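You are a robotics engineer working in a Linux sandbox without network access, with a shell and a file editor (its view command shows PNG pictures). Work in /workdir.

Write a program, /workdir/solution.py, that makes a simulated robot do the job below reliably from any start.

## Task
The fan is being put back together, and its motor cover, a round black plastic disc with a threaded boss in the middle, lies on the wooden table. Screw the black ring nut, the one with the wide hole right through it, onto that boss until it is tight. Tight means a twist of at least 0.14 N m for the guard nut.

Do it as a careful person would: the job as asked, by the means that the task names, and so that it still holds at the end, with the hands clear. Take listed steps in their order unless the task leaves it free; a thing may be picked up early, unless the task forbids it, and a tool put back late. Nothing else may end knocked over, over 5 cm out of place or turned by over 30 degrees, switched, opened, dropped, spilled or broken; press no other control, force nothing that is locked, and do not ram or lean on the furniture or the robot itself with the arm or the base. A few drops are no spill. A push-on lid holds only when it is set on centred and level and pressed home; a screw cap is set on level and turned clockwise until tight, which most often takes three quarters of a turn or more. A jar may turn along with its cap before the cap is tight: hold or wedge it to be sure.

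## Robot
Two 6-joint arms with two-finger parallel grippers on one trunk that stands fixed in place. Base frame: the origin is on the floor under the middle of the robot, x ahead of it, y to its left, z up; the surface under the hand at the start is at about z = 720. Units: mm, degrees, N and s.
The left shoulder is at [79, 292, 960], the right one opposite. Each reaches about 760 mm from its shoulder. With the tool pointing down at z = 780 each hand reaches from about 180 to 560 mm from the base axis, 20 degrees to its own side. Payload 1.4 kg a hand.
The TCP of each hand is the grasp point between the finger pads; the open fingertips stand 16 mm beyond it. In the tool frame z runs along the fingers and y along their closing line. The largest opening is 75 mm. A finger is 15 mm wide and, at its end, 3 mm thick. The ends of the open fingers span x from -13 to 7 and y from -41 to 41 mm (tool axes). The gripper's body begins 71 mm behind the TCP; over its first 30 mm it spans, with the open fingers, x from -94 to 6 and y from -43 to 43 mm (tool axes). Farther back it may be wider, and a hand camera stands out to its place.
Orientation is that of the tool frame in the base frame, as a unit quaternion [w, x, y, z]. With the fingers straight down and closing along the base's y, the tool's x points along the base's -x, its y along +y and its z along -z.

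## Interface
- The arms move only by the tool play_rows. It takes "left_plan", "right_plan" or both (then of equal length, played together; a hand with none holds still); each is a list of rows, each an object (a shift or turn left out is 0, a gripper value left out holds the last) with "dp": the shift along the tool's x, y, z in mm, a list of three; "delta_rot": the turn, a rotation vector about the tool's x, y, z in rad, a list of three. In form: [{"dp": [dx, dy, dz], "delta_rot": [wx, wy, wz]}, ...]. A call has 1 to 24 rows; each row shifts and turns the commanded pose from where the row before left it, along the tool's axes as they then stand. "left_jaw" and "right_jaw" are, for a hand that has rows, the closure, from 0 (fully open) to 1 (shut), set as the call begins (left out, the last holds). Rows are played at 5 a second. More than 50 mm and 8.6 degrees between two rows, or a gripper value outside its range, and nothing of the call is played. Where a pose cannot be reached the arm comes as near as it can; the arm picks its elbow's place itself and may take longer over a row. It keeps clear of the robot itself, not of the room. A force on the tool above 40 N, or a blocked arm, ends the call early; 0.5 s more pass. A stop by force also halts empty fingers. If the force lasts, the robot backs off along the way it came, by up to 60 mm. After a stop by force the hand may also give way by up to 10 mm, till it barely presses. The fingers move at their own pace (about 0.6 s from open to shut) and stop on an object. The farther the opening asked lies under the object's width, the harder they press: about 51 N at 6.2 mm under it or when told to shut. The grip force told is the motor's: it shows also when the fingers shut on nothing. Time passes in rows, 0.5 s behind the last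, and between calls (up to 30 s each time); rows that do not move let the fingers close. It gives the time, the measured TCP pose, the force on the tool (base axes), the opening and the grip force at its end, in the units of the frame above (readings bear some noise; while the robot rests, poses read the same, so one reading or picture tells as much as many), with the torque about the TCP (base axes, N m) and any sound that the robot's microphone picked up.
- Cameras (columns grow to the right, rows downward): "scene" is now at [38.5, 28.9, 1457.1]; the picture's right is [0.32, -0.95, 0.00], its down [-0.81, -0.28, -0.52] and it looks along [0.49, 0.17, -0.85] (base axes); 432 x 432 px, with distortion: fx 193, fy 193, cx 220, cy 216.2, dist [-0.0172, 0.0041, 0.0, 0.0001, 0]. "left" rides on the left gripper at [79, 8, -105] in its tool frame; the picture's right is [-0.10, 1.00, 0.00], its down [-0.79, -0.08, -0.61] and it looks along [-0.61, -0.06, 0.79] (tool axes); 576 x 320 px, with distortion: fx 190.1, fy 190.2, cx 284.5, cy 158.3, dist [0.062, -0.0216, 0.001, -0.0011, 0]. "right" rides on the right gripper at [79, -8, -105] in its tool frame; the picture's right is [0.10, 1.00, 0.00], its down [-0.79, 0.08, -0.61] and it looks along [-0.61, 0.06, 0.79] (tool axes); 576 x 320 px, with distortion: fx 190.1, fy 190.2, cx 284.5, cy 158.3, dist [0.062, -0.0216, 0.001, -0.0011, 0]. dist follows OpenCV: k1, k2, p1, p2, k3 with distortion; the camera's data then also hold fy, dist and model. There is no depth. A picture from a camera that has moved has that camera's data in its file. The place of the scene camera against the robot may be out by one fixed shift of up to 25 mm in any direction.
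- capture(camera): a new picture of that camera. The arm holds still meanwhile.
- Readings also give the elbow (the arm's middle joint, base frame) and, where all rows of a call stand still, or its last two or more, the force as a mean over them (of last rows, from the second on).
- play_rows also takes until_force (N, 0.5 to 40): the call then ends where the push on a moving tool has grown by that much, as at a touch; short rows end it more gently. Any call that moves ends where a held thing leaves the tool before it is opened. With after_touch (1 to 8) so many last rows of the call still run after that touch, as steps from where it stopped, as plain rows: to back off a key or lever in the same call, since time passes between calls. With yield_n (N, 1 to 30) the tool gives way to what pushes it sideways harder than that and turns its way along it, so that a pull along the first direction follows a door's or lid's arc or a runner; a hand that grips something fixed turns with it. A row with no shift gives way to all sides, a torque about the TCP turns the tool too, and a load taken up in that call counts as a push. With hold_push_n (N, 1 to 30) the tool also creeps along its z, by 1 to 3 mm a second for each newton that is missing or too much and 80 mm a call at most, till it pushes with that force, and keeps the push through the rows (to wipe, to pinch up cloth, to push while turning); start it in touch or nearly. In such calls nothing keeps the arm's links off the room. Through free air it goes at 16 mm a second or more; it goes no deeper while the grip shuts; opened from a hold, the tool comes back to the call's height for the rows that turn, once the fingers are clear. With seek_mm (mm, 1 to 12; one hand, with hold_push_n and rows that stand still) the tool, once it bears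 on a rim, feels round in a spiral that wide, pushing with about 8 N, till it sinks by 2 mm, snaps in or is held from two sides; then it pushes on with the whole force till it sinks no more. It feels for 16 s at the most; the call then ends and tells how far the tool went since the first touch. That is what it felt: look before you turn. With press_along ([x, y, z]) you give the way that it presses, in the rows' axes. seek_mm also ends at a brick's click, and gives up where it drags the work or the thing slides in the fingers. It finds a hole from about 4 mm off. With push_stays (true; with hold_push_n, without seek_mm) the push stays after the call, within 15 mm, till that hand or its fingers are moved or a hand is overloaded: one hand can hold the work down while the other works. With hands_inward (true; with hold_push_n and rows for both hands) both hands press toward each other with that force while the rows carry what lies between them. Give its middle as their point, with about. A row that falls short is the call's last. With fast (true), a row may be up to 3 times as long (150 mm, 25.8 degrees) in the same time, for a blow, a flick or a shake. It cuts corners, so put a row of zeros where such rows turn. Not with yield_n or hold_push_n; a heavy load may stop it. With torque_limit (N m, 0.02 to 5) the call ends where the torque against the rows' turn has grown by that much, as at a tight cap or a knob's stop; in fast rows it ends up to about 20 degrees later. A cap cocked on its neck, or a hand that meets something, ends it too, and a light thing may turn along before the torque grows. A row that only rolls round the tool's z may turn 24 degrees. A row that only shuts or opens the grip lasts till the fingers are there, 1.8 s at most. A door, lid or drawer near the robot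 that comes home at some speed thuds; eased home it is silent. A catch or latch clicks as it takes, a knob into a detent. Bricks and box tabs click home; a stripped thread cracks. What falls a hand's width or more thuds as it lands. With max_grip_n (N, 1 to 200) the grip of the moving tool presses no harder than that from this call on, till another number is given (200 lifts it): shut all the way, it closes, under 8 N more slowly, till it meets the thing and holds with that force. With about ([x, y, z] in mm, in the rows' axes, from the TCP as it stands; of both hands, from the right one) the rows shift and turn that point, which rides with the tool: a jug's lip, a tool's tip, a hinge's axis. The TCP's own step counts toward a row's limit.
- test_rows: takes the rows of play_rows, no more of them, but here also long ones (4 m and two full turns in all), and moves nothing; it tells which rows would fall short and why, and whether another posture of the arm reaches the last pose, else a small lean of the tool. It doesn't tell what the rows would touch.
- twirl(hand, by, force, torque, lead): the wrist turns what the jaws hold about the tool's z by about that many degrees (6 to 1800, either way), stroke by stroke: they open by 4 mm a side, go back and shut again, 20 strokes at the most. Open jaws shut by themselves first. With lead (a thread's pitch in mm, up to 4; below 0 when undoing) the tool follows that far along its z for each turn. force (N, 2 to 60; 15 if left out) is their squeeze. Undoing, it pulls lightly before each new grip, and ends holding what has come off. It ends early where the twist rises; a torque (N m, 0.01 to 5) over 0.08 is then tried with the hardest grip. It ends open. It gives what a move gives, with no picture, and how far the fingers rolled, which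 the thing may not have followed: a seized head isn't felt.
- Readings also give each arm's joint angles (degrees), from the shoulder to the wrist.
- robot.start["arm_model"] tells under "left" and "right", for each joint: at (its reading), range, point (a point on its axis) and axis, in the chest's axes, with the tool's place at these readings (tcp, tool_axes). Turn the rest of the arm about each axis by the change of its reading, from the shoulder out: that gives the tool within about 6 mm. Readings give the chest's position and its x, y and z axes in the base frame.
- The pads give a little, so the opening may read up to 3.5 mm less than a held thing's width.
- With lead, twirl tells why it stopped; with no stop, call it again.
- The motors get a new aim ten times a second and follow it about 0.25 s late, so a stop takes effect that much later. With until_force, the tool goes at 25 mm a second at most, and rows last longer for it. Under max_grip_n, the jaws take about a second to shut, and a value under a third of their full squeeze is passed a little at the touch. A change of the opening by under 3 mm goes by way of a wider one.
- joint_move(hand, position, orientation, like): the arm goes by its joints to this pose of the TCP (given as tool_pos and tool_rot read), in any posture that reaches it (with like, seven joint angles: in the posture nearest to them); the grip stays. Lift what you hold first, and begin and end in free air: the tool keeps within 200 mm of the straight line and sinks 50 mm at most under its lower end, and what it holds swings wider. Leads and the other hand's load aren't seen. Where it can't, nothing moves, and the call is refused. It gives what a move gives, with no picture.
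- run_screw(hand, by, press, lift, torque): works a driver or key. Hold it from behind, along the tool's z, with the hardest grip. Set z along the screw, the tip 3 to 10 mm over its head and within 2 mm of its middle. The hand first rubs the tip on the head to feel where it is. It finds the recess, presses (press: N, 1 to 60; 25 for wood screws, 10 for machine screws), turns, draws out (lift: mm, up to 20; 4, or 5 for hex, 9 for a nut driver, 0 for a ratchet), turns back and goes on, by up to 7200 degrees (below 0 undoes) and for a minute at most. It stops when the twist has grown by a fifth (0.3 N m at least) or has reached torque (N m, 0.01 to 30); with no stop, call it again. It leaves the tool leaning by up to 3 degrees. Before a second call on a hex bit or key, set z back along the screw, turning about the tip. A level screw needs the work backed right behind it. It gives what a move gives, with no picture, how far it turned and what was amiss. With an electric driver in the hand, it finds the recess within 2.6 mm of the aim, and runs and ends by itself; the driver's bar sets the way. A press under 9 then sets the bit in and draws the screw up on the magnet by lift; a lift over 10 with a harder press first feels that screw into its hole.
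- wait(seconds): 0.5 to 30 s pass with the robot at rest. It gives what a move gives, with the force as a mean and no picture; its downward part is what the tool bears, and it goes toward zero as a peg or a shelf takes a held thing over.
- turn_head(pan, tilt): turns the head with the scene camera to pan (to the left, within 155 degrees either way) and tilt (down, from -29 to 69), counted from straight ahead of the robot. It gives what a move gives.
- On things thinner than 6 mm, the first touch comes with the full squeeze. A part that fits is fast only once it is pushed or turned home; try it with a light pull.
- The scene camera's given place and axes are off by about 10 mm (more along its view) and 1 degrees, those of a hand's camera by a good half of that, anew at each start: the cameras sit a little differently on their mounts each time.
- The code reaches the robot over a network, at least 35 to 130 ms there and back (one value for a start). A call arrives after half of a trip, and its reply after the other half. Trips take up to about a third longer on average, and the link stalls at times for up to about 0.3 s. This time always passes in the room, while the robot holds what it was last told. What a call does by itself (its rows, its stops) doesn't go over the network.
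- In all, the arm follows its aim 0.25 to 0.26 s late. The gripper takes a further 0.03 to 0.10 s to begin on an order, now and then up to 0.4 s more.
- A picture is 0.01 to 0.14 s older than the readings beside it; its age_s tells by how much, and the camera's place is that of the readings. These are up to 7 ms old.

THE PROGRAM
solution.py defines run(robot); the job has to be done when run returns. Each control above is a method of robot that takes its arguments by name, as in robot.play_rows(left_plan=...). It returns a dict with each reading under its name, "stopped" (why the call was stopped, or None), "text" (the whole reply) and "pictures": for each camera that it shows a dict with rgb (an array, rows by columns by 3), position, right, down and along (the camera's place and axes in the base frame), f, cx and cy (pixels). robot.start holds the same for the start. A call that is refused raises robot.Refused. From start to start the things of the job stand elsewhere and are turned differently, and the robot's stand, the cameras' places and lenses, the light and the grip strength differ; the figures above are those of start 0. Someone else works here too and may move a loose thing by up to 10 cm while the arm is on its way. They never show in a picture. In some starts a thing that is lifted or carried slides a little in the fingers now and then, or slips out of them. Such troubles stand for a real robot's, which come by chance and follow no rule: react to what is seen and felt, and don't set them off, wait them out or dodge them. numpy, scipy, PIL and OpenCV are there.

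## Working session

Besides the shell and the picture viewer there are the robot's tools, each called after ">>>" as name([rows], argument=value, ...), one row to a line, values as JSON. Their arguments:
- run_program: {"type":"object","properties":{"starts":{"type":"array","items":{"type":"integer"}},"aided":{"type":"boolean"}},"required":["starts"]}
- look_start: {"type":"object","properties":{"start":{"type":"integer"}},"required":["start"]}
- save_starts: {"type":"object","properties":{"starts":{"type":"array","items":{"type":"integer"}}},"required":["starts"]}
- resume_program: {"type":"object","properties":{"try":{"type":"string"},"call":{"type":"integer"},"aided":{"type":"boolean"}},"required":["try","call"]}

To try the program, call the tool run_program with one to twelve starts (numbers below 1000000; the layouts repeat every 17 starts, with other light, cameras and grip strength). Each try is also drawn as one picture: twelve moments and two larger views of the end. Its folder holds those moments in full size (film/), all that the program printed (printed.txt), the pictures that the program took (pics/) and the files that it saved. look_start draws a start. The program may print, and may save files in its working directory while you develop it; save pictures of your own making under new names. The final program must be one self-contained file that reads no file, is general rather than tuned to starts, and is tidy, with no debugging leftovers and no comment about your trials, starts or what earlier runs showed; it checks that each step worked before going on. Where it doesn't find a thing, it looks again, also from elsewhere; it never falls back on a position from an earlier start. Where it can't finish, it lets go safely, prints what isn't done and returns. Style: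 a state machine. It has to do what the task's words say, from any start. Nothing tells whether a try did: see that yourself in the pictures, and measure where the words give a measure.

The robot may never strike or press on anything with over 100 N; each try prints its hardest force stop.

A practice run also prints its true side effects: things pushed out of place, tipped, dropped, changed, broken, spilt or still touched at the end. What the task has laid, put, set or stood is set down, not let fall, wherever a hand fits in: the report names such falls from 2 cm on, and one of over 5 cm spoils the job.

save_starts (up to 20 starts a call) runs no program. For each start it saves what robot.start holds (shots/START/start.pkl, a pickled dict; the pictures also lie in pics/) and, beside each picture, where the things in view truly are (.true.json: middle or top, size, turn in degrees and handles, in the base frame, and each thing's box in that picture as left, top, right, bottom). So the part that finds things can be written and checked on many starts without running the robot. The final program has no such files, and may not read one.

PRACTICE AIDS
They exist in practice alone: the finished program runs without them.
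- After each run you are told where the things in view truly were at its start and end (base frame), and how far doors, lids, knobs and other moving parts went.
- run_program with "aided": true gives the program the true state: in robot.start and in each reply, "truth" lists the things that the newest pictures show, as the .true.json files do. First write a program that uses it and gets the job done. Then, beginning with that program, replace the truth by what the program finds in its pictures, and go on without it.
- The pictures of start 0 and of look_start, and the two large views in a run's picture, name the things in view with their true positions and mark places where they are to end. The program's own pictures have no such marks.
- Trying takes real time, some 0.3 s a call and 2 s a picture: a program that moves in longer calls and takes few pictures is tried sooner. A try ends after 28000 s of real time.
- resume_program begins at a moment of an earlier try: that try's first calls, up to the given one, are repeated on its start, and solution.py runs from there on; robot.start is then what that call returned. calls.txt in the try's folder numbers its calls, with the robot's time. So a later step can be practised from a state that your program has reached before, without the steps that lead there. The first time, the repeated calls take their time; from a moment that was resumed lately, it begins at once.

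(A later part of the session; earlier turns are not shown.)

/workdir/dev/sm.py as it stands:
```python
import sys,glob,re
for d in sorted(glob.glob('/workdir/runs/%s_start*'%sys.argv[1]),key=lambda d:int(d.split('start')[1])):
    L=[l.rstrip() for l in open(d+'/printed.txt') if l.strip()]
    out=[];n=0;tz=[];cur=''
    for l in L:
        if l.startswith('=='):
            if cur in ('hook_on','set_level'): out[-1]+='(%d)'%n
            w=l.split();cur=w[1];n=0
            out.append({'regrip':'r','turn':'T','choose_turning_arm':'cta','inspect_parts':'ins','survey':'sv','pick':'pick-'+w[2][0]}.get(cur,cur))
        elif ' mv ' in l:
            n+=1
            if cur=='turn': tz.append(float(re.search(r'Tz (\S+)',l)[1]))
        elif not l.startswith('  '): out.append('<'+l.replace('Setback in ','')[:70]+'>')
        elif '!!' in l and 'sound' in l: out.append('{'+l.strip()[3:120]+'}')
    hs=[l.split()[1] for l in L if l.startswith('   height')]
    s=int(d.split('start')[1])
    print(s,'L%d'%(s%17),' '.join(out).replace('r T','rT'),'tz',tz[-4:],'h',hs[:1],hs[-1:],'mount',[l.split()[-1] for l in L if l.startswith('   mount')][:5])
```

>>> run_program(starts=[1,2,6,12,14,8,5,3,7,9,11], aided=true)

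```text
start 1: the program ran to its end; ended at 388 s after 635 calls; force stops 0; side effects: none; picture: runs/025_start1/film.png
truly, at the start (base frame, mm): motor cover middle [267.0, 42.0, 736.0], turned 91.0 degrees; grease brush middle [343.0, 272.0, 724.0], turned -45.0 degrees; guard nut middle [566.0, -71.0, 728.0], turned -45.0 degrees; spinner nut middle [481.0, 226.0, 733.0], turned -45.0 degrees; steel parts dish middle [537.0, 141.0, 733.0], turned -45.0 degrees; small oil cup middle [297.0, 368.0, 734.0], turned -45.0 degrees; rim ring clip middle [360.0, 479.0, 727.0], turned to 80.0 degrees (shut 0.0, open 80.0)
truly, at the end (base frame, mm): motor cover middle [268.0, 39.0, 736.0], turned 92.0 degrees; small oil cup middle [297.0, 368.0, 734.0], turned -45.0 degrees; grease brush middle [343.0, 272.0, 724.0], turned -45.0 degrees; rim ring clip middle [360.0, 479.0, 727.0], turned to 80.0 degrees (shut 0.0, open 80.0); spinner nut middle [481.0, 226.0, 733.0], turned -45.0 degrees; guard nut middle [268.0, 39.0, 743.0], turned -114.0 degrees; steel parts dish middle [537.0, 141.0, 733.0], turned -45.0 degrees; left table drawer middle [322.0, 120.0, 611.0], slid to 0.0 (shut 0.0, open 300.0)
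truly, parts that move: rim ring clip turns from 0 (shut) to 80 (open) degrees: 80 at the start, 80 to 80 on the way, 80 at the end; left table drawer slides from 0 (shut) to 300 (open) mm: 0 at the start, 0 to 0 on the way, 0 at the end

start 2: the program ran to its end; ended at 319 s after 378 calls; force stops 0; side effects: none; picture: runs/025_start2/film.png
truly, at the start (base frame, mm): motor cover middle [547.0, 146.0, 736.0], turned -1.0 degrees; guard nut middle [550.0, -150.0, 728.0], turned -90.0 degrees; right table drawer middle [512.0, -298.0, 611.0], slid to 0.0 (shut 0.0, open 300.0); steel parts dish middle [680.0, 20.0, 733.0], turned -90.0 degrees; small oil cup middle [670.0, 350.0, 734.0], turned -90.0 degrees; grease brush middle [634.0, 250.0, 724.0], turned -90.0 degrees
truly, at the end (base frame, mm): motor cover middle [553.0, 135.0, 736.0], turned -4.0 degrees; guard nut middle [553.0, 135.0, 743.0], turned 104.0 degrees; right table drawer middle [512.0, -298.0, 611.0], slid to 0.0 (shut 0.0, open 300.0); grease brush middle [634.0, 250.0, 724.0], turned -90.0 degrees; left table drawer middle [512.0, 157.0, 611.0], slid to 0.0 (shut 0.0, open 300.0); small oil cup middle [670.0, 350.0, 734.0], turned -90.0 degrees
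truly, parts that move: right table drawer slides from 0 (shut) to 300 (open) mm: 0 at the start, 0 to 0 on the way, 0 at the end; left table drawer slides from 0 (shut) to 300 (open) mm: 0 at the start, 0 to 0 on the way, 0 at the end; rim ring clip turns from 0 (shut) to 80 (open) degrees: 80 at the start, 80 to 80 on the way, 80 at the end

start 6: the program ran to its end; ended at 243 s after 271 calls; force stops 0; side effects: none; picture: runs/025_start6/film.png
truly, at the start (base frame, mm): motor cover middle [469.0, 85.0, 736.0], turned 132.0 degrees; grease brush middle [342.0, 343.0, 724.0], turned -45.0 degrees; spinner nut middle [481.0, 297.0, 733.0], turned -45.0 degrees; steel parts dish middle [537.0, 212.0, 733.0], turned -45.0 degrees; left table drawer middle [322.0, 191.0, 611.0], slid to 0.0 (shut 0.0, open 300.0); small oil cup middle [297.0, 439.0, 734.0], turned -45.0 degrees; guard nut middle [566.0, 0.0, 728.0], turned -45.0 degrees; rim ring clip middle [360.0, 550.0, 727.0], turned to 80.0 degrees (shut 0.0, open 80.0)
truly, at the end (base frame, mm): motor cover middle [466.0, 87.0, 736.0], turned 132.0 degrees; grease brush middle [342.0, 343.0, 724.0], turned -45.0 degrees; small oil cup middle [297.0, 439.0, 734.0], turned -45.0 degrees; spinner nut middle [481.0, 297.0, 733.0], turned -45.0 degrees; steel parts dish middle [537.0, 212.0, 733.0], turned -45.0 degrees; guard nut middle [466.0, 87.0, 743.0], turned 161.0 degrees; left table drawer middle [322.0, 191.0, 611.0], slid to 0.0 (shut 0.0, open 300.0)
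truly, parts that move: left table drawer slides from 0 (shut) to 300 (open) mm: 0 at the start, 0 to 0 on the way, 0 at the end; rim ring clip turns from 0 (shut) to 80 (open) degrees: 80 at the start, 80 to 80 on the way, 80 at the end; right table drawer slides from 0 (shut) to 300 (open) mm: 0 at the start, 0 to 0 on the way, 0 at the end

start 12: the program ran to its end; ended at 292 s after 299 calls; force stops 0; side effects: none; picture: runs/025_start12/film.png
truly, at the start (base frame, mm): motor cover middle [301.0, 103.0, 736.0], turned 96.0 degrees; guard nut middle [566.0, -71.0, 728.0], turned -45.0 degrees; grease brush middle [343.0, 272.0, 724.0], turned -45.0 degrees; spinner nut middle [481.0, 226.0, 733.0], turned -45.0 degrees; small oil cup middle [297.0, 368.0, 734.0], turned -45.0 degrees; steel parts dish middle [537.0, 141.0, 733.0], turned -45.0 degrees; rim ring clip middle [360.0, 479.0, 727.0], turned to 80.0 degrees (shut 0.0, open 80.0)
truly, at the end (base frame, mm): motor cover middle [298.0, 97.0, 736.0], turned 96.0 degrees; small oil cup middle [297.0, 368.0, 734.0], turned -45.0 degrees; grease brush middle [343.0, 272.0, 724.0], turned -45.0 degrees; guard nut middle [298.0, 97.0, 743.0], turned -148.0 degrees; spinner nut middle [481.0, 226.0, 733.0], turned -45.0 degrees; rim ring clip middle [360.0, 479.0, 727.0], turned to 80.0 degrees (shut 0.0, open 80.0); steel parts dish middle [537.0, 141.0, 733.0], turned -45.0 degrees; left table drawer middle [322.0, 120.0, 611.0], slid to 0.0 (shut 0.0, open 300.0)
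truly, parts that move: rim ring clip turns from 0 (shut) to 80 (open) degrees: 80 at the start, 80 to 80 on the way, 80 at the end; left table drawer slides from 0 (shut) to 300 (open) mm: 0 at the start, 0 to 0 on the way, 0 at the end

start 14: the program ran to its end; ended at 300 s after 313 calls; force stops 0; side effects: none; picture: runs/025_start14/film.png
truly, at the start (base frame, mm): motor cover middle [316.0, 110.0, 736.0], turned -110.0 degrees; spinner nut middle [445.0, 262.0, 733.0], turned -45.0 degrees; grease brush middle [307.0, 307.0, 724.0], turned -45.0 degrees; guard nut middle [530.0, -35.0, 728.0], turned -45.0 degrees; steel parts dish middle [502.0, 177.0, 733.0], turned -45.0 degrees; small oil cup middle [262.0, 403.0, 734.0], turned -45.0 degrees; rim ring clip middle [325.0, 515.0, 727.0], turned to 80.0 degrees (shut 0.0, open 80.0); right table drawer middle [608.0, -166.0, 611.0], slid to 0.0 (shut 0.0, open 300.0)
truly, at the end (base frame, mm): motor cover middle [320.0, 116.0, 736.0], turned -113.0 degrees; grease brush middle [307.0, 307.0, 724.0], turned -45.0 degrees; small oil cup middle [262.0, 403.0, 734.0], turned -45.0 degrees; spinner nut middle [445.0, 262.0, 733.0], turned -45.0 degrees; guard nut middle [320.0, 116.0, 743.0], turned 94.0 degrees; steel parts dish middle [502.0, 177.0, 733.0], turned -45.0 degrees; left table drawer middle [286.0, 155.0, 611.0], slid to 0.0 (shut 0.0, open 300.0)
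truly, parts that move: rim ring clip turns from 0 (shut) to 80 (open) degrees: 80 at the start, 80 to 80 on the way, 80 at the end; right table drawer slides from 0 (shut) to 300 (open) mm: 0 at the start, 0 to 0 on the way, 0 at the end; left table drawer slides from 0 (shut) to 300 (open) mm: 0 at the start, 0 to 0 on the way, 0 at the end

start 8: the program ran to its end; ended at 336 s after 464 calls; force stops 0; side effects: none; picture: runs/025_start8/film.png
truly, at the start (base frame, mm): motor cover middle [425.0, 30.0, 736.0], turned 19.0 degrees; grease brush middle [343.0, 272.0, 724.0], turned -45.0 degrees; spinner nut middle [481.0, 226.0, 733.0], turned -45.0 degrees; guard nut middle [566.0, -71.0, 728.0], turned -45.0 degrees; steel parts dish middle [537.0, 141.0, 733.0], turned -45.0 degrees; small oil cup middle [297.0, 368.0, 734.0], turned -45.0 degrees; left table drawer middle [322.0, 120.0, 611.0], slid to 0.0 (shut 0.0, open 300.0); right table drawer middle [643.0, -202.0, 611.0], slid to 0.0 (shut 0.0, open 300.0); rim ring clip middle [360.0, 479.0, 727.0], turned to 80.0 degrees (shut 0.0, open 80.0)
truly, at the end (base frame, mm): motor cover middle [426.0, 28.0, 736.0], turned 19.0 degrees; small oil cup middle [297.0, 368.0, 734.0], turned -45.0 degrees; grease brush middle [343.0, 272.0, 724.0], turned -45.0 degrees; spinner nut middle [481.0, 226.0, 733.0], turned -45.0 degrees; steel parts dish middle [537.0, 141.0, 733.0], turned -45.0 degrees; guard nut middle [426.0, 28.0, 743.0], turned 175.0 degrees; left table drawer middle [322.0, 120.0, 611.0], slid to 0.0 (shut 0.0, open 300.0)
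truly, parts that move: left table drawer slides from 0 (shut) to 300 (open) mm: 0 at the start, 0 to 0 on the way, 0 at the end; right table drawer slides from 0 (shut) to 300 (open) mm: 0 at the start, 0 to 0 on the way, 0 at the end; rim ring clip turns from 0 (shut) to 80 (open) degrees: 80 at the start, 80 to 80 on the way, 80 at the end

start 5: the program ran to its end; ended at 330 s after 463 calls; force stops 0; side effects: none; picture: runs/025_start5/film.png
truly, at the start (base frame, mm): motor cover middle [383.0, -40.0, 736.0], turned -73.0 degrees; guard nut middle [566.0, -71.0, 728.0], turned -45.0 degrees; grease brush middle [343.0, 272.0, 724.0], turned -45.0 degrees; spinner nut middle [481.0, 226.0, 733.0], turned -45.0 degrees; right table drawer middle [643.0, -202.0, 611.0], slid to 0.0 (shut 0.0, open 300.0); small oil cup middle [297.0, 368.0, 734.0], turned -45.0 degrees; steel parts dish middle [537.0, 141.0, 733.0], turned -45.0 degrees
truly, at the end (base frame, mm): motor cover middle [379.0, -43.0, 736.0], turned -72.0 degrees; small oil cup middle [297.0, 368.0, 734.0], turned -45.0 degrees; grease brush middle [343.0, 272.0, 724.0], turned -45.0 degrees; spinner nut middle [481.0, 226.0, 733.0], turned -45.0 degrees; rim ring clip middle [360.0, 479.0, 727.0], turned to 80.0 degrees (shut 0.0, open 80.0); guard nut middle [379.0, -43.0, 743.0], turned 174.0 degrees; steel parts dish middle [537.0, 141.0, 733.0], turned -45.0 degrees; left table drawer middle [322.0, 120.0, 611.0], slid to 0.0 (shut 0.0, open 300.0)
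truly, parts that move: right table drawer slides from 0 (shut) to 300 (open) mm: 0 at the start, 0 to 0 on the way, 0 at the end; rim ring clip turns from 0 (shut) to 80 (open) degrees: 80 at the start, 80 to 80 on the way, 80 at the end; left table drawer slides from 0 (shut) to 300 (open) mm: 0 at the start, 0 to 0 on the way, 0 at the end

start 3: the program ran to its end; ended at 462 s after 642 calls; force stops 0; side effects: none; picture: runs/025_start3/film.png
truly, at the start (base frame, mm): motor cover middle [339.0, 87.0, 736.0], turned 156.0 degrees; guard nut middle [566.0, -71.0, 728.0], turned -45.0 degrees; grease brush middle [343.0, 272.0, 724.0], turned -45.0 degrees; spinner nut middle [481.0, 226.0, 733.0], turned -45.0 degrees; small oil cup middle [297.0, 368.0, 734.0], turned -45.0 degrees; steel parts dish middle [537.0, 141.0, 733.0], turned -45.0 degrees; right table drawer middle [643.0, -202.0, 611.0], slid to 0.0 (shut 0.0, open 300.0); rim ring clip middle [360.0, 479.0, 727.0], turned to 80.0 degrees (shut 0.0, open 80.0)
truly, at the end (base frame, mm): motor cover middle [330.0, 84.0, 736.0], turned 157.0 degrees; small oil cup middle [297.0, 368.0, 734.0], turned -45.0 degrees; grease brush middle [343.0, 272.0, 724.0], turned -45.0 degrees; spinner nut middle [481.0, 226.0, 733.0], turned -45.0 degrees; rim ring clip middle [360.0, 479.0, 727.0], turned to 80.0 degrees (shut 0.0, open 80.0); guard nut middle [330.0, 84.0, 743.0], turned 161.0 degrees; steel parts dish middle [537.0, 141.0, 733.0], turned -45.0 degrees; left table drawer middle [322.0, 120.0, 611.0], slid to 0.0 (shut 0.0, open 300.0)
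truly, parts that move: right table drawer slides from 0 (shut) to 300 (open) mm: 0 at the start, 0 to 0 on the way, 0 at the end; rim ring clip turns from 0 (shut) to 80 (open) degrees: 80 at the start, 80 to 80 on the way, 80 at the end; left table drawer slides from 0 (shut) to 300 (open) mm: 0 at the start, 0 to 0 on the way, 0 at the end

start 7: the program ran to its end; ended at 408 s after 521 calls; force stops 1, the hardest at 40 N; side effects: none; picture: runs/025_start7/film.png
truly, at the start (base frame, mm): motor cover middle [320.0, 26.0, 736.0], turned 132.0 degrees; grease brush middle [343.0, 272.0, 724.0], turned -45.0 degrees; spinner nut middle [481.0, 226.0, 733.0], turned -45.0 degrees; steel parts dish middle [537.0, 141.0, 733.0], turned -45.0 degrees; small oil cup middle [297.0, 368.0, 734.0], turned -45.0 degrees; left table drawer middle [322.0, 120.0, 611.0], slid to 0.0 (shut 0.0, open 300.0); guard nut middle [566.0, -71.0, 728.0], turned -45.0 degrees; rim ring clip middle [360.0, 479.0, 727.0], turned to 80.0 degrees (shut 0.0, open 80.0); right table drawer middle [643.0, -202.0, 611.0], slid to 0.0 (shut 0.0, open 300.0)
truly, at the end (base frame, mm): motor cover middle [320.0, 8.0, 736.0], turned 126.0 degrees; small oil cup middle [297.0, 368.0, 734.0], turned -45.0 degrees; grease brush middle [343.0, 272.0, 724.0], turned -45.0 degrees; rim ring clip middle [360.0, 479.0, 727.0], turned to 80.0 degrees (shut 0.0, open 80.0); spinner nut middle [481.0, 226.0, 733.0], turned -45.0 degrees; guard nut middle [320.0, 8.0, 743.0], turned -153.0 degrees; steel parts dish middle [537.0, 141.0, 733.0], turned -45.0 degrees; left table drawer middle [322.0, 120.0, 611.0], slid to 0.0 (shut 0.0, open 300.0)
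truly, parts that move: left table drawer slides from 0 (shut) to 300 (open) mm: 0 at the start, 0 to 0 on the way, 0 at the end; rim ring clip turns from 0 (shut) to 80 (open) degrees: 80 at the start, 80 to 80 on the way, 80 at the end; right table drawer slides from 0 (shut) to 300 (open) mm: 0 at the start, 0 to 0 on the way, 0 at the end

start 9: the program ran to its end; ended at 319 s after 465 calls; force stops 0; side effects: none; picture: runs/025_start9/film.png
truly, at the start (base frame, mm): motor cover middle [362.0, -61.0, 736.0], turned 129.0 degrees; grease brush middle [343.0, 272.0, 724.0], turned -45.0 degrees; spinner nut middle [481.0, 226.0, 733.0], turned -45.0 degrees; left table drawer middle [322.0, 120.0, 611.0], slid to 0.0 (shut 0.0, open 300.0); steel parts dish middle [537.0, 141.0, 733.0], turned -45.0 degrees; guard nut middle [566.0, -71.0, 728.0], turned -45.0 degrees; small oil cup middle [297.0, 368.0, 734.0], turned -45.0 degrees
truly, at the end (base frame, mm): motor cover middle [358.0, -64.0, 736.0], turned 130.0 degrees; small oil cup middle [297.0, 368.0, 734.0], turned -45.0 degrees; grease brush middle [343.0, 272.0, 724.0], turned -45.0 degrees; spinner nut middle [481.0, 226.0, 733.0], turned -45.0 degrees; guard nut middle [358.0, -64.0, 743.0], turned 160.0 degrees; steel parts dish middle [537.0, 141.0, 733.0], turned -45.0 degrees; left table drawer middle [322.0, 120.0, 611.0], slid to 0.0 (shut 0.0, open 300.0)
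truly, parts that move: left table drawer slides from 0 (shut) to 300 (open) mm: 0 at the start, 0 to 0 on the way, 0 at the end; rim ring clip turns from 0 (shut) to 80 (open) degrees: 80 at the start, 80 to 80 on the way, 80 at the end; right table drawer slides from 0 (shut) to 300 (open) mm: 0 at the start, 0 to 0 on the way, 0 at the end

start 11: the program ran to its end; ended at 325 s after 460 calls; force stops 0; side effects: none; picture: runs/025_start11/film.png
truly, at the start (base frame, mm): motor cover middle [395.0, 22.0, 736.0], turned -35.0 degrees; grease brush middle [343.0, 272.0, 724.0], turned -45.0 degrees; spinner nut middle [481.0, 226.0, 733.0], turned -45.0 degrees; small oil cup middle [297.0, 368.0, 734.0], turned -45.0 degrees; steel parts dish middle [537.0, 141.0, 733.0], turned -45.0 degrees; guard nut middle [566.0, -71.0, 728.0], turned -45.0 degrees; left table drawer middle [322.0, 120.0, 611.0], slid to 0.0 (shut 0.0, open 300.0); rim ring clip middle [360.0, 479.0, 727.0], turned to 80.0 degrees (shut 0.0, open 80.0)
truly, at the end (base frame, mm): motor cover middle [389.0, 17.0, 736.0], turned -36.0 degrees; small oil cup middle [297.0, 368.0, 734.0], turned -45.0 degrees; grease brush middle [343.0, 272.0, 724.0], turned -45.0 degrees; rim ring clip middle [360.0, 479.0, 727.0], turned to 80.0 degrees (shut 0.0, open 80.0); spinner nut middle [481.0, 226.0, 733.0], turned -45.0 degrees; guard nut middle [389.0, 17.0, 743.0], turned 161.0 degrees; steel parts dish middle [537.0, 141.0, 733.0], turned -45.0 degrees; left table drawer middle [322.0, 120.0, 611.0], slid to 0.0 (shut 0.0, open 300.0)
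truly, parts that move: left table drawer slides from 0 (shut) to 300 (open) mm: 0 at the start, 0 to 0 on the way, 0 at the end; rim ring clip turns from 0 (shut) to 80 (open) degrees: 80 at the start, 80 to 80 on the way, 80 at the end; right table drawer slides from 0 (shut) to 300 (open) mm: 0 at the start, 0 to 0 on the way, 0 at the end
```

```bash
cd /workdir/dev; python3 sm.py 025
```

```text
1 L1 sv ins pick-r carry hook_on(4) set_level(1) T cta rT rT rT rT rT rT rT rT rT rT rT rT rT rT finish <Done: the nut is screwed down tight on the cover.> tz [0.29, 0.32, 0.32, -0.02] h ['20.75'] ['14.75'] mount ['0.96']
2 L2 sv ins pick-r carry hand_on put_down sv ins pick-l carry hook_on(4) set_level(1) T cta rT rT rT rT cta rT finish <Done: the nut is screwed down tight on the cover.> tz [0.31, 0.42, 0.42, -0.02] h ['20.5'] ['15.0'] mount ['0.99', '0.89', '0.83', '0.75', '0.81']
3 L3 sv ins pick-r <FAULT at carry ('moved', 'cover', 70, -60)> carry <carry: the cover is not where it was expected> recover put_down sv ins pick-r carry <carry: the cover is not where it was expected> recover put_down sv ins pick-r carry <carry: the cover is not where it was expected> recover put_down sv ins pick-r carry hook_on(5) set_level(1) T cta rT rT rT rT cta rT rT finish <Done: the nut is screwed down tight on the cover.> tz [0.27, 0.38, 0.39, -0.04] h ['20.5'] ['14.75'] mount ['0.90', '1.00']
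5 L5 sv ins pick-r carry <FAULT at hook_on ('drop', 55, 160)> <hook_on: injected drop> recover sv search_cover pick_off_cover back_away carry hook_on(5) set_level(1) T cta rT rT rT rT rT finish <Done: the nut is screwed down tight on the cover.> tz [0.28, 0.41, 0.38, 0.02] h ['21.0'] ['15.0'] mount ['0.92', '1.00', '0.98']
6 L6 sv ins pick-l carry hook_on(4) set_level(1) T cta rT rT rT rT rT finish <Done: the nut is screwed down tight on the cover.> tz [0.3, 0.32, 0.32, -0.03] h ['20.5'] ['15.25'] mount ['1.00']
7 L7 sv ins pick-r <FAULT at carry ('moved', 'cover', -60, 20)> carry <carry: the cover is not where it was expected> recover put_down sv ins pick-r carry hook_on(5) set_level(1) T cta rT r <regrip: stopped in row 2 (right hand): the force on the tool passed it> recover sv cta rT rT rT rT rT cta rT rT finish <Done: the nut is screwed down tight on the cover.> tz [0.27, 0.36, 0.4, -0.02] h ['21.0'] ['14.75'] mount ['1.00']
8 L8 sv ins pick-r carry <FAULT at hook_on ('drop', 58, 180)> <hook_on: injected drop> recover sv search_cover pick_off_cover back_away carry hook_on(4) set_level(1) T cta rT rT rT rT rT finish <Done: the nut is screwed down tight on the cover.> tz [0.27, 0.48, 0.56, -0.05] h ['20.5'] ['14.5'] mount ['0.90', '0.99', '0.99']
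9 L9 sv ins pick-r carry hook_on(4) set_level(1) T cta <FAULT at regrip ('forget',)> <regrip: injected forget> recover sv search_cover cta rT rT rT rT rT finish <Done: the nut is screwed down tight on the cover.> tz [0.27, 0.3, 0.39, 0.02] h ['20.5'] ['14.5'] mount ['1.00', '0.97']
11 L11 sv ins pick-r carry <FAULT at hook_on ('drop', 75, 200)> <hook_on: injected drop> recover sv search_cover pick_off_cover back_away carry hook_on(4) set_level(1) T cta rT rT rT rT rT finish <Done: the nut is screwed down tight on the cover.> tz [0.24, 0.3, 0.3, 0.01] h ['21.0'] ['15.0'] mount ['0.93', '0.99']
12 L12 sv ins pick-r carry hook_on(5) set_level(1) T cta rT rT rT rT rT rT rT finish <Done: the nut is screwed down tight on the cover.> tz [0.28, 0.31, 0.43, -0.02] h ['21.0'] ['15.0'] mount ['0.89', '0.95']
14 L14 sv ins pick-l carry hook_on(6) set_level(1) T cta rT rT rT rT rT rT rT rT finish <Done: the nut is screwed down tight on the cover.> tz [0.3, 0.42, 0.49, -0.08] h ['21.0'] ['14.75'] mount ['1.00']
```

```bash
cd /workdir/dev && grep -v "^ *$" ../runs/025_start3/printed.txt | awk '/FAULT/{f=1} f' | sed -n 1,100p | cut -c1-200 | grep -v " mv " | head -70
```

```text
FAULT at carry ('moved', 'cover', 70, -60)
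== carry right 28.0 cpu 1
   free right 25 [-59.3 150.7]
   #84 cover [379.7 -12.2 725.9] [2.9 4.8] h0 s0.14 v0.50 NUT [120.6  -3.3  42.9] [-2.  -1.2] h45 TRUE [500  -5 778] y-15 t2 [339  87 736] y156 t0
Setback in carry: the cover is not where it was expected
== recover right 31.8 cpu 2
== put_down right 31.8 cpu 2
== survey right 54.7 cpu 2
   spot [330.  75. 720.]
   spot [540. -84. 720.]
== inspect_parts right 65.9 cpu 2
   #113 cover [343.   64.1 715.8] [1.5 4. ] h0 s1.00 v1.00 GRIP [-18.9   4.8 113. ] TRUE [562 -70 728] y-36 t0 [339  87 736] y156 t0
   #117 nut [558.4 -78.2 712.4] [2.3 2.2] h25 s0.83 v1.00 grip [-26.   -1.6 107.3] lean 16.5 roll 1.0 TRUE [562 -70 728] y-36 t0 [339  87 736] y156 t0
== pick right 73.3 cpu 2
   free right 20 [-57.9 162.1]
   #152 nut [561.5 -76.4 713.3] [3.6 3.2] h26 s0.83 v1.00 grip [-5.3  0.2 58.7] lean 21.9 roll 0.5 TRUE [562 -70 728] y-36 t0 [339  87 736] y156 t0
   #154 nut [563.8 -75.  713.2] [3.6 3.3] h25 s0.91 v1.00 grip [-2.2 -0.4 38.8] lean 20.4 roll -0.1 TRUE [562 -70 728] y-36 t0 [339  87 736] y156 t0
   #156 nut [569.2 -71.9 713.6] [2.9 3.4] h25 s0.77 v1.00 grip [-4.4 -0.1 17.4] lean 19.5 roll 0.5 TRUE [562 -70 728] y-36 t0 [339  87 736] y156 t0
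   #158 nut [570.9 -70.8 713.5] [3.  3.7] h25 s0.83 v1.00 grip [-0.2 -0.3 10.2] lean 20.5 roll 0.3 TRUE [562 -70 728] y-36 t0 [339  87 736] y156 t0
   #161 nut [569.2 -70.6 740.5] [2.8 3.1] h25 s1.00 v0.90 grip [-1.  -0.4 10.4] lean 20.1 roll -0.1 TRUE [559 -70 755] y-36 t1 [339  87 736] y156 t0
== carry right 86.3 cpu 3
   free right 20 [-57.9 162.1]
   #193 cover [369.5  64.8 742.5] [0.9 3.4] h0 s0.09 v0.61 NUT [ 39.3 -58.6   7.1] [1.7 1.9] h52 TRUE [379  -8 743] y-9 t8 [339  87 736] y156 t0
Setback in carry: the cover is not where it was expected
== recover right 90.7 cpu 3
== put_down right 90.7 cpu 3
== survey right 114.1 cpu 3
   spot [327.  75. 720.]
   spot [540. -84. 720.]
== inspect_parts right 125.1 cpu 4
   #222 cover [342.7  64.2 715.8] [1.6 4. ] h0 s1.00 v1.00 GRIP [-21.2   4.8 111.8] TRUE [561 -71 728] y-36 t0 [339  87 736] y156 t0
   #226 nut [558.9 -78.4 712.7] [2.5 2.1] h25 s0.79 v1.00 grip [-29.2  -0.6  99.3] lean 15.3 roll 0.7 TRUE [561 -71 728] y-36 t0 [339  87 736] y156 t0
== pick right 132.6 cpu 4
   free right 20 [-57.8 162.2]
   #261 nut [561.3 -76.6 713.4] [3.3 3. ] h25 s0.83 v1.00 grip [-5.1 -1.  56.5] lean 21.1 roll 0.5 TRUE [561 -71 728] y-36 t0 [339  87 736] y156 t0
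   #263 nut [563.8 -75.2 714. ] [3.3 3.4] h25 s0.84 v1.00 grip [-2.5 -0.8 38.8] lean 20.4 roll 0.5 TRUE [561 -71 728] y-36 t0 [339  87 736] y156 t0
   #265 nut [566.7 -73.  712.4] [3.2 3.4] h25 s0.79 v1.00 grip [-2.6 -0.2 18.5] lean 19.6 roll 0.1 TRUE [561 -71 728] y-36 t0 [339  87 736] y156 t0
   #267 nut [568.3 -72.  713.6] [2.9 3.4] h25 s0.79 v1.00 grip [-1.6  0.3 10.1] lean 20.1 roll 0.2 TRUE [561 -71 728] y-36 t0 [339  87 736] y156 t0
   #270 nut [563.5 -72.4 730.1] [4.1 3.2] h26 s0.93 v0.89 grip [-0.6 -0.3  9.5] lean 20.3 roll -0.4 TRUE [556 -70 743] y-36 t1 [339  87 736] y156 t0
== carry right 145.8 cpu 4
   free right 20 [-57.8 162.2]
   #302 cover [379.5  89.8 718.7] [-1.3  2.7] h0 s0.15 v0.56 NUT [ 31.3 -80.9  36.9] [2.9 1.5] h53 TRUE [369 -14 741] y-9 t8 [339  87 736] y156 t0
Setback in carry: the cover is not where it was expected
```

```bash
cd /workdir/dev && grep -v "^ *$" ../runs/025_start7/printed.txt | grep -B32 -A14 "Setback in regrip" | cut -c1-230
```

```text
   #251 mv r 133.8 [316.9  33.7 785.2] hd 154 e [0.6 1.1 1.7] [-0.1 -0.2  0. ] F [0.8, -0.6, 0.2] Tz -0.02 w 74.7
   #252 cover [320.6  27.9 723.5] [-1.3 -0.3] h-0 s1.00 v0.74 GRIP [-1.7  5.5 61.2] TRUE [322  23 749] y-24 t0 [322  23 736] y130 t0
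   #253 mv r 135.3 [320.7  29.2 772.8] hd 154 e [1.2 1.5 1.6] [ 0.4 -0.5 -0. ] F [-1.1, -0.5, 1.4] Tz -0.05 w 74.7
   #254 mv r 136.6 [317.5  23.2 758.9] hd 154 e [-2.1 -4.3 -3.3] [-0.8  0.5  0. ] F [-1.7, -1.3, 1.1] Tz -0.03 w 74.7
   #255 cover [321.9  26.7 723. ] [-1.3 -0.2] h-0 s1.00 v0.66 GRIP [-3.1 -3.8 35.7] TRUE [322  23 749] y-24 t0 [322  23 736] y130 t0
   #256 mv r 137.9 [320.8  25.1 752.4] hd 154 e [-0.4 -1.4 -0.3] [-0.3  0.1 -0. ] F [-6.1, -3.8, 2.1] Tz -0.06 w 74.7
   #257 mv r 139.8 [322.1  26.8 752.6] hd 153 e [ 0.8  0.2 -0.1] [ 0.1 -0.1 -0.1] F [-0.3, -0.2, 1.2] Tz 0.01 w 58.6
   #258 cover [321.4  27.1 723.5] [-1.1 -0.4] h-0 s1.00 v0.67 GRIP [ 1.5 -0.6 29.2] TRUE [322  23 749] y-24 t0 [322  23 736] y130 t0
== turn right 139.8 cpu 4
   #259 mv r 141.5 [320.   25.6 748.9] hd 154 e [-2.4 -0.7 -3.7] [-0.3  0.5  0.1] F [-0.9, 2.0, 22.3] Tz -0.05 w 58.6
   #260 mv r 142.9 [320.   25.5 749.9] hd 139 e [-2.1 -0.5 -2.7] [-0.   0.5  0.4] F [0.3, 1.6, 18.4] Tz 0.02 w 58.6
   #261 mv r 144.3 [319.4  25.3 749.8] hd 124 e [-2.4 -0.4 -2.7] [0.2 0.6 0.4] F [-0.3, 1.2, 19.2] Tz 0.07 w 58.6
   #262 mv r 145.7 [318.4  25.6 749.8] hd 109 e [-3.   0.1 -2.6] [0.3 0.7 0.8] F [-0.1, -0.1, 19.7] Tz 0.13 w 58.6
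   #263 mv r 147.1 [317.7  26.2 749.7] hd 94 e [-3.4  0.7 -2.5] [0.6 0.5 0.6] F [-1.4, 0.1, 18.4] Tz 0.1 w 58.6
   #264 mv r 148.5 [317.3  26.7 749.8] hd 79 e [-3.3  1.3 -2.3] [0.4 0.4 0.7] F [0.1, 2.2, 18.3] Tz 0.07 w 58.6
   #265 mv r 149.9 [316.6  27.  749.5] hd 64 e [-3.7  1.5 -2.5] [0.4 0.5 0.8] F [-3.6, -1.6, 19.1] Tz 0.07 w 58.6
   #266 mv r 151.3 [316.5  28.1 749.6] hd 49 e [-3.4  2.3 -2.3] [0.8 0.2 0.8] F [-1.0, 1.3, 19.1] Tz 0.09 w 58.6
   #267 mv r 152.7 [316.4  28.8 749.3] hd 34 e [-3.1  2.8 -2.5] [0.6 0.5 0.6] F [-1.9, -1.1, 18.9] Tz 0.06 w 58.6
   #268 mv r 154.2 [316.5  29.4 748.9] hd 23 e [-2.8  3.1 -2.8] [0.5 0.7 0.9] F [-2.7, -1.3, 20.8] Tz 0.12 w 58.6
   #269 mv r 155.8 [316.7  32.2 751.9] hd 24 e [0.2 2.7 3. ] [ 0.3 -0.2  0.5] F [-2.0, -4.2, 4.0] Tz -0.05 w 58.6
   #270 cover [318.5  33.7 723.9] [-1.8 -1.5] h0 s1.00 v0.66 GRIP [-1.3 -0.9 28.2] TRUE [322  23 748] y-153 t0 [322  23 736] y130 t0
   height 20.0 TRUE [322  23 748] y-153 t0 [322  23 736] y130 t0
== regrip right 155.8 cpu 4
   #271 mv r 157.7 [317.9  33.7 751.9] hd 24 e [1.3 4.2 3. ] [ 0.7 -0.4  0.4] F [-1.4, -1.1, 1.5] Tz 0.01 w 74.9
   #272 mv r 159.2 [316.5  31.2 779.6] hd 24 e [0.9 2.5 0.7] [ 0.2 -0.1  0.4] F [-0.1, 0.4, -2.1] Tz 0.04 w 74.9
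   #273 mv r 163.6 [316.4  32.3 782.6] hd 143 e [-0.3  0.1  1. ] [ 0.3  0.  -0.2] F [-2.5, -2.2, 0.0] Tz -0.02 w 74.9
   #274 cover [321.4  26.3 723.6] [-1.3 -0.4] h-0 s1.00 v0.71 GRIP [-2.9  6.1 59. ] TRUE [322  23 748] y-154 t0 [322  23 736] y130 t0
   #275 mv r 165.1 [320.4  26.7 772.2] hd 143 e [0.  0.6 1.8] [ 0.2 -0.1 -0.3] F [-2.4, -1.7, 1.6] Tz -0.06 w 74.9
   #276 mv r 166.3 [321.4  26.5 761.4] hd 143 e [0.8 0.5 0.1] [ 0.  -0.3  0. ] F [-1.2, 0.2, 2.8] Tz -0.02 w 74.9
   #277 cover [321.4  26.2 723.2] [-0.9 -0.4] h-0 s1.00 v0.64 GRIP [ 1.  -0.2 38. ] TRUE [322  23 748] y-154 t0 [322  23 736] y130 t0
   #278 mv r 167.7 [319.8  25.1 750.8] hd 143 e [-1.1 -0.9 -1.2] [ 0.   0.3 -0.1] F [-0.3, -1.4, 1.6] Tz 0.01 w 74.9
   !! ['stops so far: 1, the hardest at 40 N', 'stopped in row 2 (right hand): the force on the tool passed its limit at 40 N (the readings are from after the stop); the commanded pose is now the measured one']
Setback in regrip: stopped in row 2 (right hand): the force on the tool passed its limit at 40 N (the readings are from after the stop); the commanded pose is now the measured one
== recover right 168.6 cpu 4
== survey right 168.6 cpu 4
   !! ['stops so far: 1, the hardest at 40 N']
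   #280 mv r 170.4 [318.7  24.7 750.4] hd 144 e [-0.7 -0.8 -0.8] [-0.1  0.1  0. ] F [-0.2, 0.2, -0.3] Tz 0.0 w 75.0
   !! ['stops so far: 1, the hardest at 40 N']
   #281 mv r 172.0 [317.8  22.8 788.1] hd 144 e [-0.9 -1.9 -2.3] [-0.3  0.2  0. ] F [0.4, -0.3, -2.0] Tz 0.01 w 75.0
   !! ['stops so far: 1, the hardest at 40 N']
   #283 mv r 173.3 [320.9  22.9 825.4] hd 143 e [ 0.5 -0.4  0.4] [-0.   0.3 -0.1] F [-1.1, -1.1, -1.6] Tz -0.05 w 75.0
   !! ['stops so far: 1, the hardest at 40 N']
   #285 mv r 176.7 [ 302.4 -298.6  948.6] hd 0 e [ 2.5  1.3 -1.4] [0.1 0.1 0.5] F [2.2, 0.3, 0.7] Tz 0.04 w 75.0
   spot [342.  51. 720.]
== choose_turning_arm right 177.8 cpu 5
   free right 14 [-58.8 161.2]
   !! ['stops so far: 1, the hardest at 40 N']
```

```bash
cd /workdir/dev && grep -E "#(15[5-9]|16[0-3]|19[0-9]|20[0-9]|26[6-9]|27[0-2]|30[0-3]) " ../runs/025_start3/printed.txt | cut -c1-220; grep -E "#(5[4-9]|8[0-9]|9[0-9]) " ../runs/025_start3/printed.txt | cut -c1-220
```

```text
   #155 mv r 80.3 [566.4 -72.9 731.3] hd 25 e [ 1.2  0.8 -2.8] [ 0.1 -0.   0.4] F [4.1, 1.2, 0.9] Tz 0.05 w 74.6
   #156 nut [569.2 -71.9 713.6] [2.9 3.4] h25 s0.77 v1.00 grip [-4.4 -0.1 17.4] lean 19.5 roll 0.5 TRUE [562 -70 728] y-36 t0 [339  87 736] y156 t0
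   #157 mv r 81.8 [569.8 -71.5 721.8] hd 25 e [ 0.1 -0.  -0.8] [-0.1  0.2 -0.2] F [4.1, 0.5, 4.1] Tz 0.08 w 74.6
   #158 nut [570.9 -70.8 713.5] [3.  3.7] h25 s0.83 v1.00 grip [-0.2 -0.3 10.2] lean 20.5 roll 0.3 TRUE [562 -70 728] y-36 t0 [339  87 736] y156 t0
   #159 mv r 83.6 [570.  -70.1 723.8] hd 25 e [0.2 1.3 1.2] [ 0.5 -0.5 -0.1] F [-12.7, -6.5, 2.0] Tz -0.01 w 58.8
   #160 mv r 85.0 [568.8 -70.9 751.1] hd 25 e [-0.9  0.5  1.5] [ 0.1 -0.2 -0.1] F [-6.6, -3.4, -0.6] Tz 0.02 w 58.8
   #161 nut [569.2 -70.6 740.5] [2.8 3.1] h25 s1.00 v0.90 grip [-1.  -0.4 10.4] lean 20.1 roll -0.1 TRUE [559 -70 755] y-36 t1 [339  87 736] y156 t0
   #162 mv r 86.3 [562.1 -75.2 755.7] hd 25 e [-10.8  -7.  -12. ] [-0.3  0.8 -0.1] F [-4.8, -1.9, -2.9] Tz 0.01 w 58.8
   #192 mv r 90.7 [409.7   7.1 762.9] hd 52 e [-5.3 -4.4 -9.2] [-1.3  1.1  0. ] F [0.2, -0.2, -4.3] Tz -0.06 w 58.8
   #193 cover [369.5  64.8 742.5] [0.9 3.4] h0 s0.09 v0.61 NUT [ 39.3 -58.6   7.1] [1.7 1.9] h52 TRUE [379  -8 743] y-9 t8 [339  87 736] y156 t0
   #196 mv r 92.7 [511.2   1.3 780.2] hd 24 e [ 6.2  3.8 12.5] [ 0.9 -1.1  0.1] F [5.5, 5.8, 0.7] Tz -0.05 w 58.8
   #198 mv r 94.6 [576.7 -70.8 773.3] hd 24 e [ 5.6 -0.   5.7] [ 0.4 -1.  -0.2] F [-3.4, -2.3, 2.3] Tz -0.06 w 58.8
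   #199 mv r 96.4 [568.7 -72.9 760.4] hd 24 e [-2.2 -2.  -1.2] [-0.   0.3  0.1] F [-2.7, -1.0, 2.2] Tz -0.02 w 58.8
   #200 mv r 98.2 [568.  -72.8 753. ] hd 24 e [-2.9 -1.9 -2.5] [-0.2  0.6  0.1] F [-1.7, 0.0, 1.4] Tz -0.06 w 58.8
   #201 mv r 100.0 [568.2 -72.5 748.1] hd 24 e [-2.7 -1.6 -1.5] [-0.   0.3  0.1] F [-0.2, -0.7, 1.0] Tz -0.02 w 58.8
   #202 mv r 101.7 [567.1 -73.4 740.6] hd 24 e [-3.8 -2.5 -2.9] [-0.3  0.8  0.1] F [-3.4, -1.1, 0.6] Tz -0.02 w 58.8
   #203 mv r 103.5 [567.5 -72.8 736.1] hd 24 e [-3.4 -1.9 -1.5] [-0.1  0.6  0.1] F [-0.7, -0.1, 0.5] Tz 0.02 w 58.8
   #204 mv r 105.3 [568.3 -72.5 730.6] hd 24 e [-2.6 -1.6 -1. ] [-0.   0.3  0.1] F [-0.8, 0.2, 3.1] Tz -0.03 w 58.8
   #205 mv r 107.1 [567.5 -73.1 723.9] hd 24 e [-3.4 -2.2 -1.7] [-0.1  0.4  0.1] F [-1.3, -1.5, 2.8] Tz -0.06 w 58.8
   #206 mv r 108.9 [567.9 -73.3 723.7] hd 24 e [-3.  -2.4  4.1] [-0.1  0.4  0.1] F [-4.7, -1.4, 4.2] Tz -0.01 w 58.8
   #207 mv r 110.7 [567.6 -72.6 723.5] hd 24 e [-3.3 -1.7  9.9] [-0.1  0.4  0.1] F [-4.8, -2.1, 6.3] Tz -0.04 w 58.8
   #208 mv r 112.4 [568.2 -72.6 723.4] hd 24 e [-2.7 -1.7 15.8] [-0.   0.3  0.1] F [-6.4, -2.6, 6.9] Tz -0.06 w 58.8
   #209 mv r 114.1 [567.4 -74.8 722.9] hd 24 e [-0.8 -2.2 -0.4] [-0.2  0.2 -0. ] F [-10.5, -4.5, 6.9] Tz -0.07 w 58.8
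   #266 mv r 141.2 [567.3 -72.1 723.9] hd 25 e [0.1 0.3 2.5] [ 0.2 -0.2  0.1] F [-3.0, -1.7, 2.3] Tz 0.02 w 74.6
   #267 nut [568.3 -72.  713.6] [2.9 3.4] h25 s0.79 v1.00 grip [-1.6  0.3 10.1] lean 20.1 roll 0.2 TRUE [561 -71 728] y-36 t0 [339  87 736] y156 t0
   #268 mv r 143.1 [568.7 -69.9 723.7] hd 25 e [1.4 2.5 2.3] [ 0.5 -0.9  0.2] F [-3.5, -1.8, 2.6] Tz 0.02 w 58.8
   #269 mv r 144.5 [563.8 -72.5 739.6] hd 25 e [-3.2  0.  -8.7] [-0.1  0.5  0.1] F [4.4, 1.9, -2.8] Tz -0.04 w 58.8
   #270 nut [563.5 -72.4 730.1] [4.1 3.2] h26 s0.93 v0.89 grip [-0.6 -0.3  9.5] lean 20.3 roll -0.4 TRUE [556 -70 743] y-36 t1 [339  87 736] y156 t0
   #271 mv r 145.8 [569.3 -71.4 770.6] hd 25 e [-1.5 -2.2  3.6] [ 0.3 -0.8 -0.3] F [-4.0, -2.7, -1.7] Tz 0.0 w 58.8
   #301 mv r 149.9 [410.   10.3 769.2] hd 52 e [-5.1 -1.8 -1.9] [-0.2  0.1  0.1] F [-5.1, -4.6, -0.9] Tz -0.03 w 58.8
   #302 cover [379.5  89.8 718.7] [-1.3  2.7] h0 s0.15 v0.56 NUT [ 31.3 -80.9  36.9] [2.9 1.5] h53 TRUE [369 -14 741] y-9 t8 [339  87 736] y156 t0
   #54 mv r 28.0 [567.4 -75.  759.6] hd 17 e [-2.9 -2.2 -7. ] [-0.6  0.8  0.3] F [8.8, 3.7, -1.7] Tz 0.04 w 58.9
   #83 mv r 31.8 [502.7 -12.2 773.3] hd 46 e [0.6 2.6 3.2] [ 0.5 -0.4 -0.2] F [7.6, 5.6, -1.4] Tz -0.07 w 58.9
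   #84 cover [379.7 -12.2 725.9] [2.9 4.8] h0 s0.14 v0.50 NUT [120.6  -3.3  42.9] [-2.  -1.2] h45 TRUE [500  -5 778] y-15 t2 [339  87 736] y156 t0
   #87 mv r 33.6 [502.4  -6.7 769.1] hd 24 e [0.7 0.2 1.2] [0.1 0.2 0. ] F [4.4, 2.5, -2.1] Tz 0.06 w 58.9
   #89 mv r 35.3 [568.7 -77.1 769.7] hd 23 e [ 1.1 -1.6  1.8] [-0.2 -0.6 -0.5] F [-3.3, -1.1, 0.8] Tz -0.08 w 58.9
   #90 mv r 37.1 [568.4 -75.2 764.7] hd 24 e [0.9 0.1 2.8] [ 0.3 -0.1  0.2] F [-1.7, 0.9, 2.4] Tz -0.03 w 58.9
   #91 mv r 38.9 [568.2 -75.2 758.7] hd 24 e [0.7 0.1 2.8] [ 0.3 -0.   0.2] F [-1.8, 0.8, 2.1] Tz -0.05 w 58.9
   #92 mv r 40.6 [567.1 -75.7 749.5] hd 24 e [-0.4 -0.3 -0.3] [-0.   0.4  0.1] F [-4.9, -1.2, 1.3] Tz -0.04 w 58.9
   #93 mv r 42.4 [568.  -75.  746.1] hd 24 e [0.5 0.4 2.2] [0.1 0.1 0.3] F [-0.5, 0.4, 1.3] Tz -0.06 w 58.9
   #94 mv r 44.2 [568.2 -74.9 739.9] hd 24 e [0.7 0.5 2. ] [0.1 0.2 0.3] F [-2.7, -0.6, 1.4] Tz -0.02 w 58.9
   #95 mv r 46.0 [568.2 -74.8 734.9] hd 24 e [0.7 0.6 3. ] [0.1 0.1 0.3] F [-0.7, 0.4, 2.5] Tz 0.0 w 58.9
   #96 mv r 47.8 [568.1 -75.3 728.8] hd 24 e [0.6 0.1 2.9] [ 0.2 -0.1  0.2] F [-0.6, 0.0, 1.7] Tz -0.03 w 58.9
   #97 mv r 49.5 [567.3 -75.3 722.9] hd 24 e [-0.2  0.1  3. ] [0.1 0.3 0.2] F [-4.7, -1.9, 3.6] Tz -0.06 w 58.9
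   #98 mv r 51.3 [567.5 -74.9 722.7] hd 24 e [-0.   0.5  8.8] [0.1 0.2 0.2] F [-7.0, -3.7, 4.9] Tz -0.03 w 58.9
   #99 mv r 53.1 [567.7 -74.9 722.7] hd 24 e [ 0.2  0.5 14.8] [0.1 0.3 0.3] F [-5.6, -2.8, 6.5] Tz -0.03 w 58.9
```

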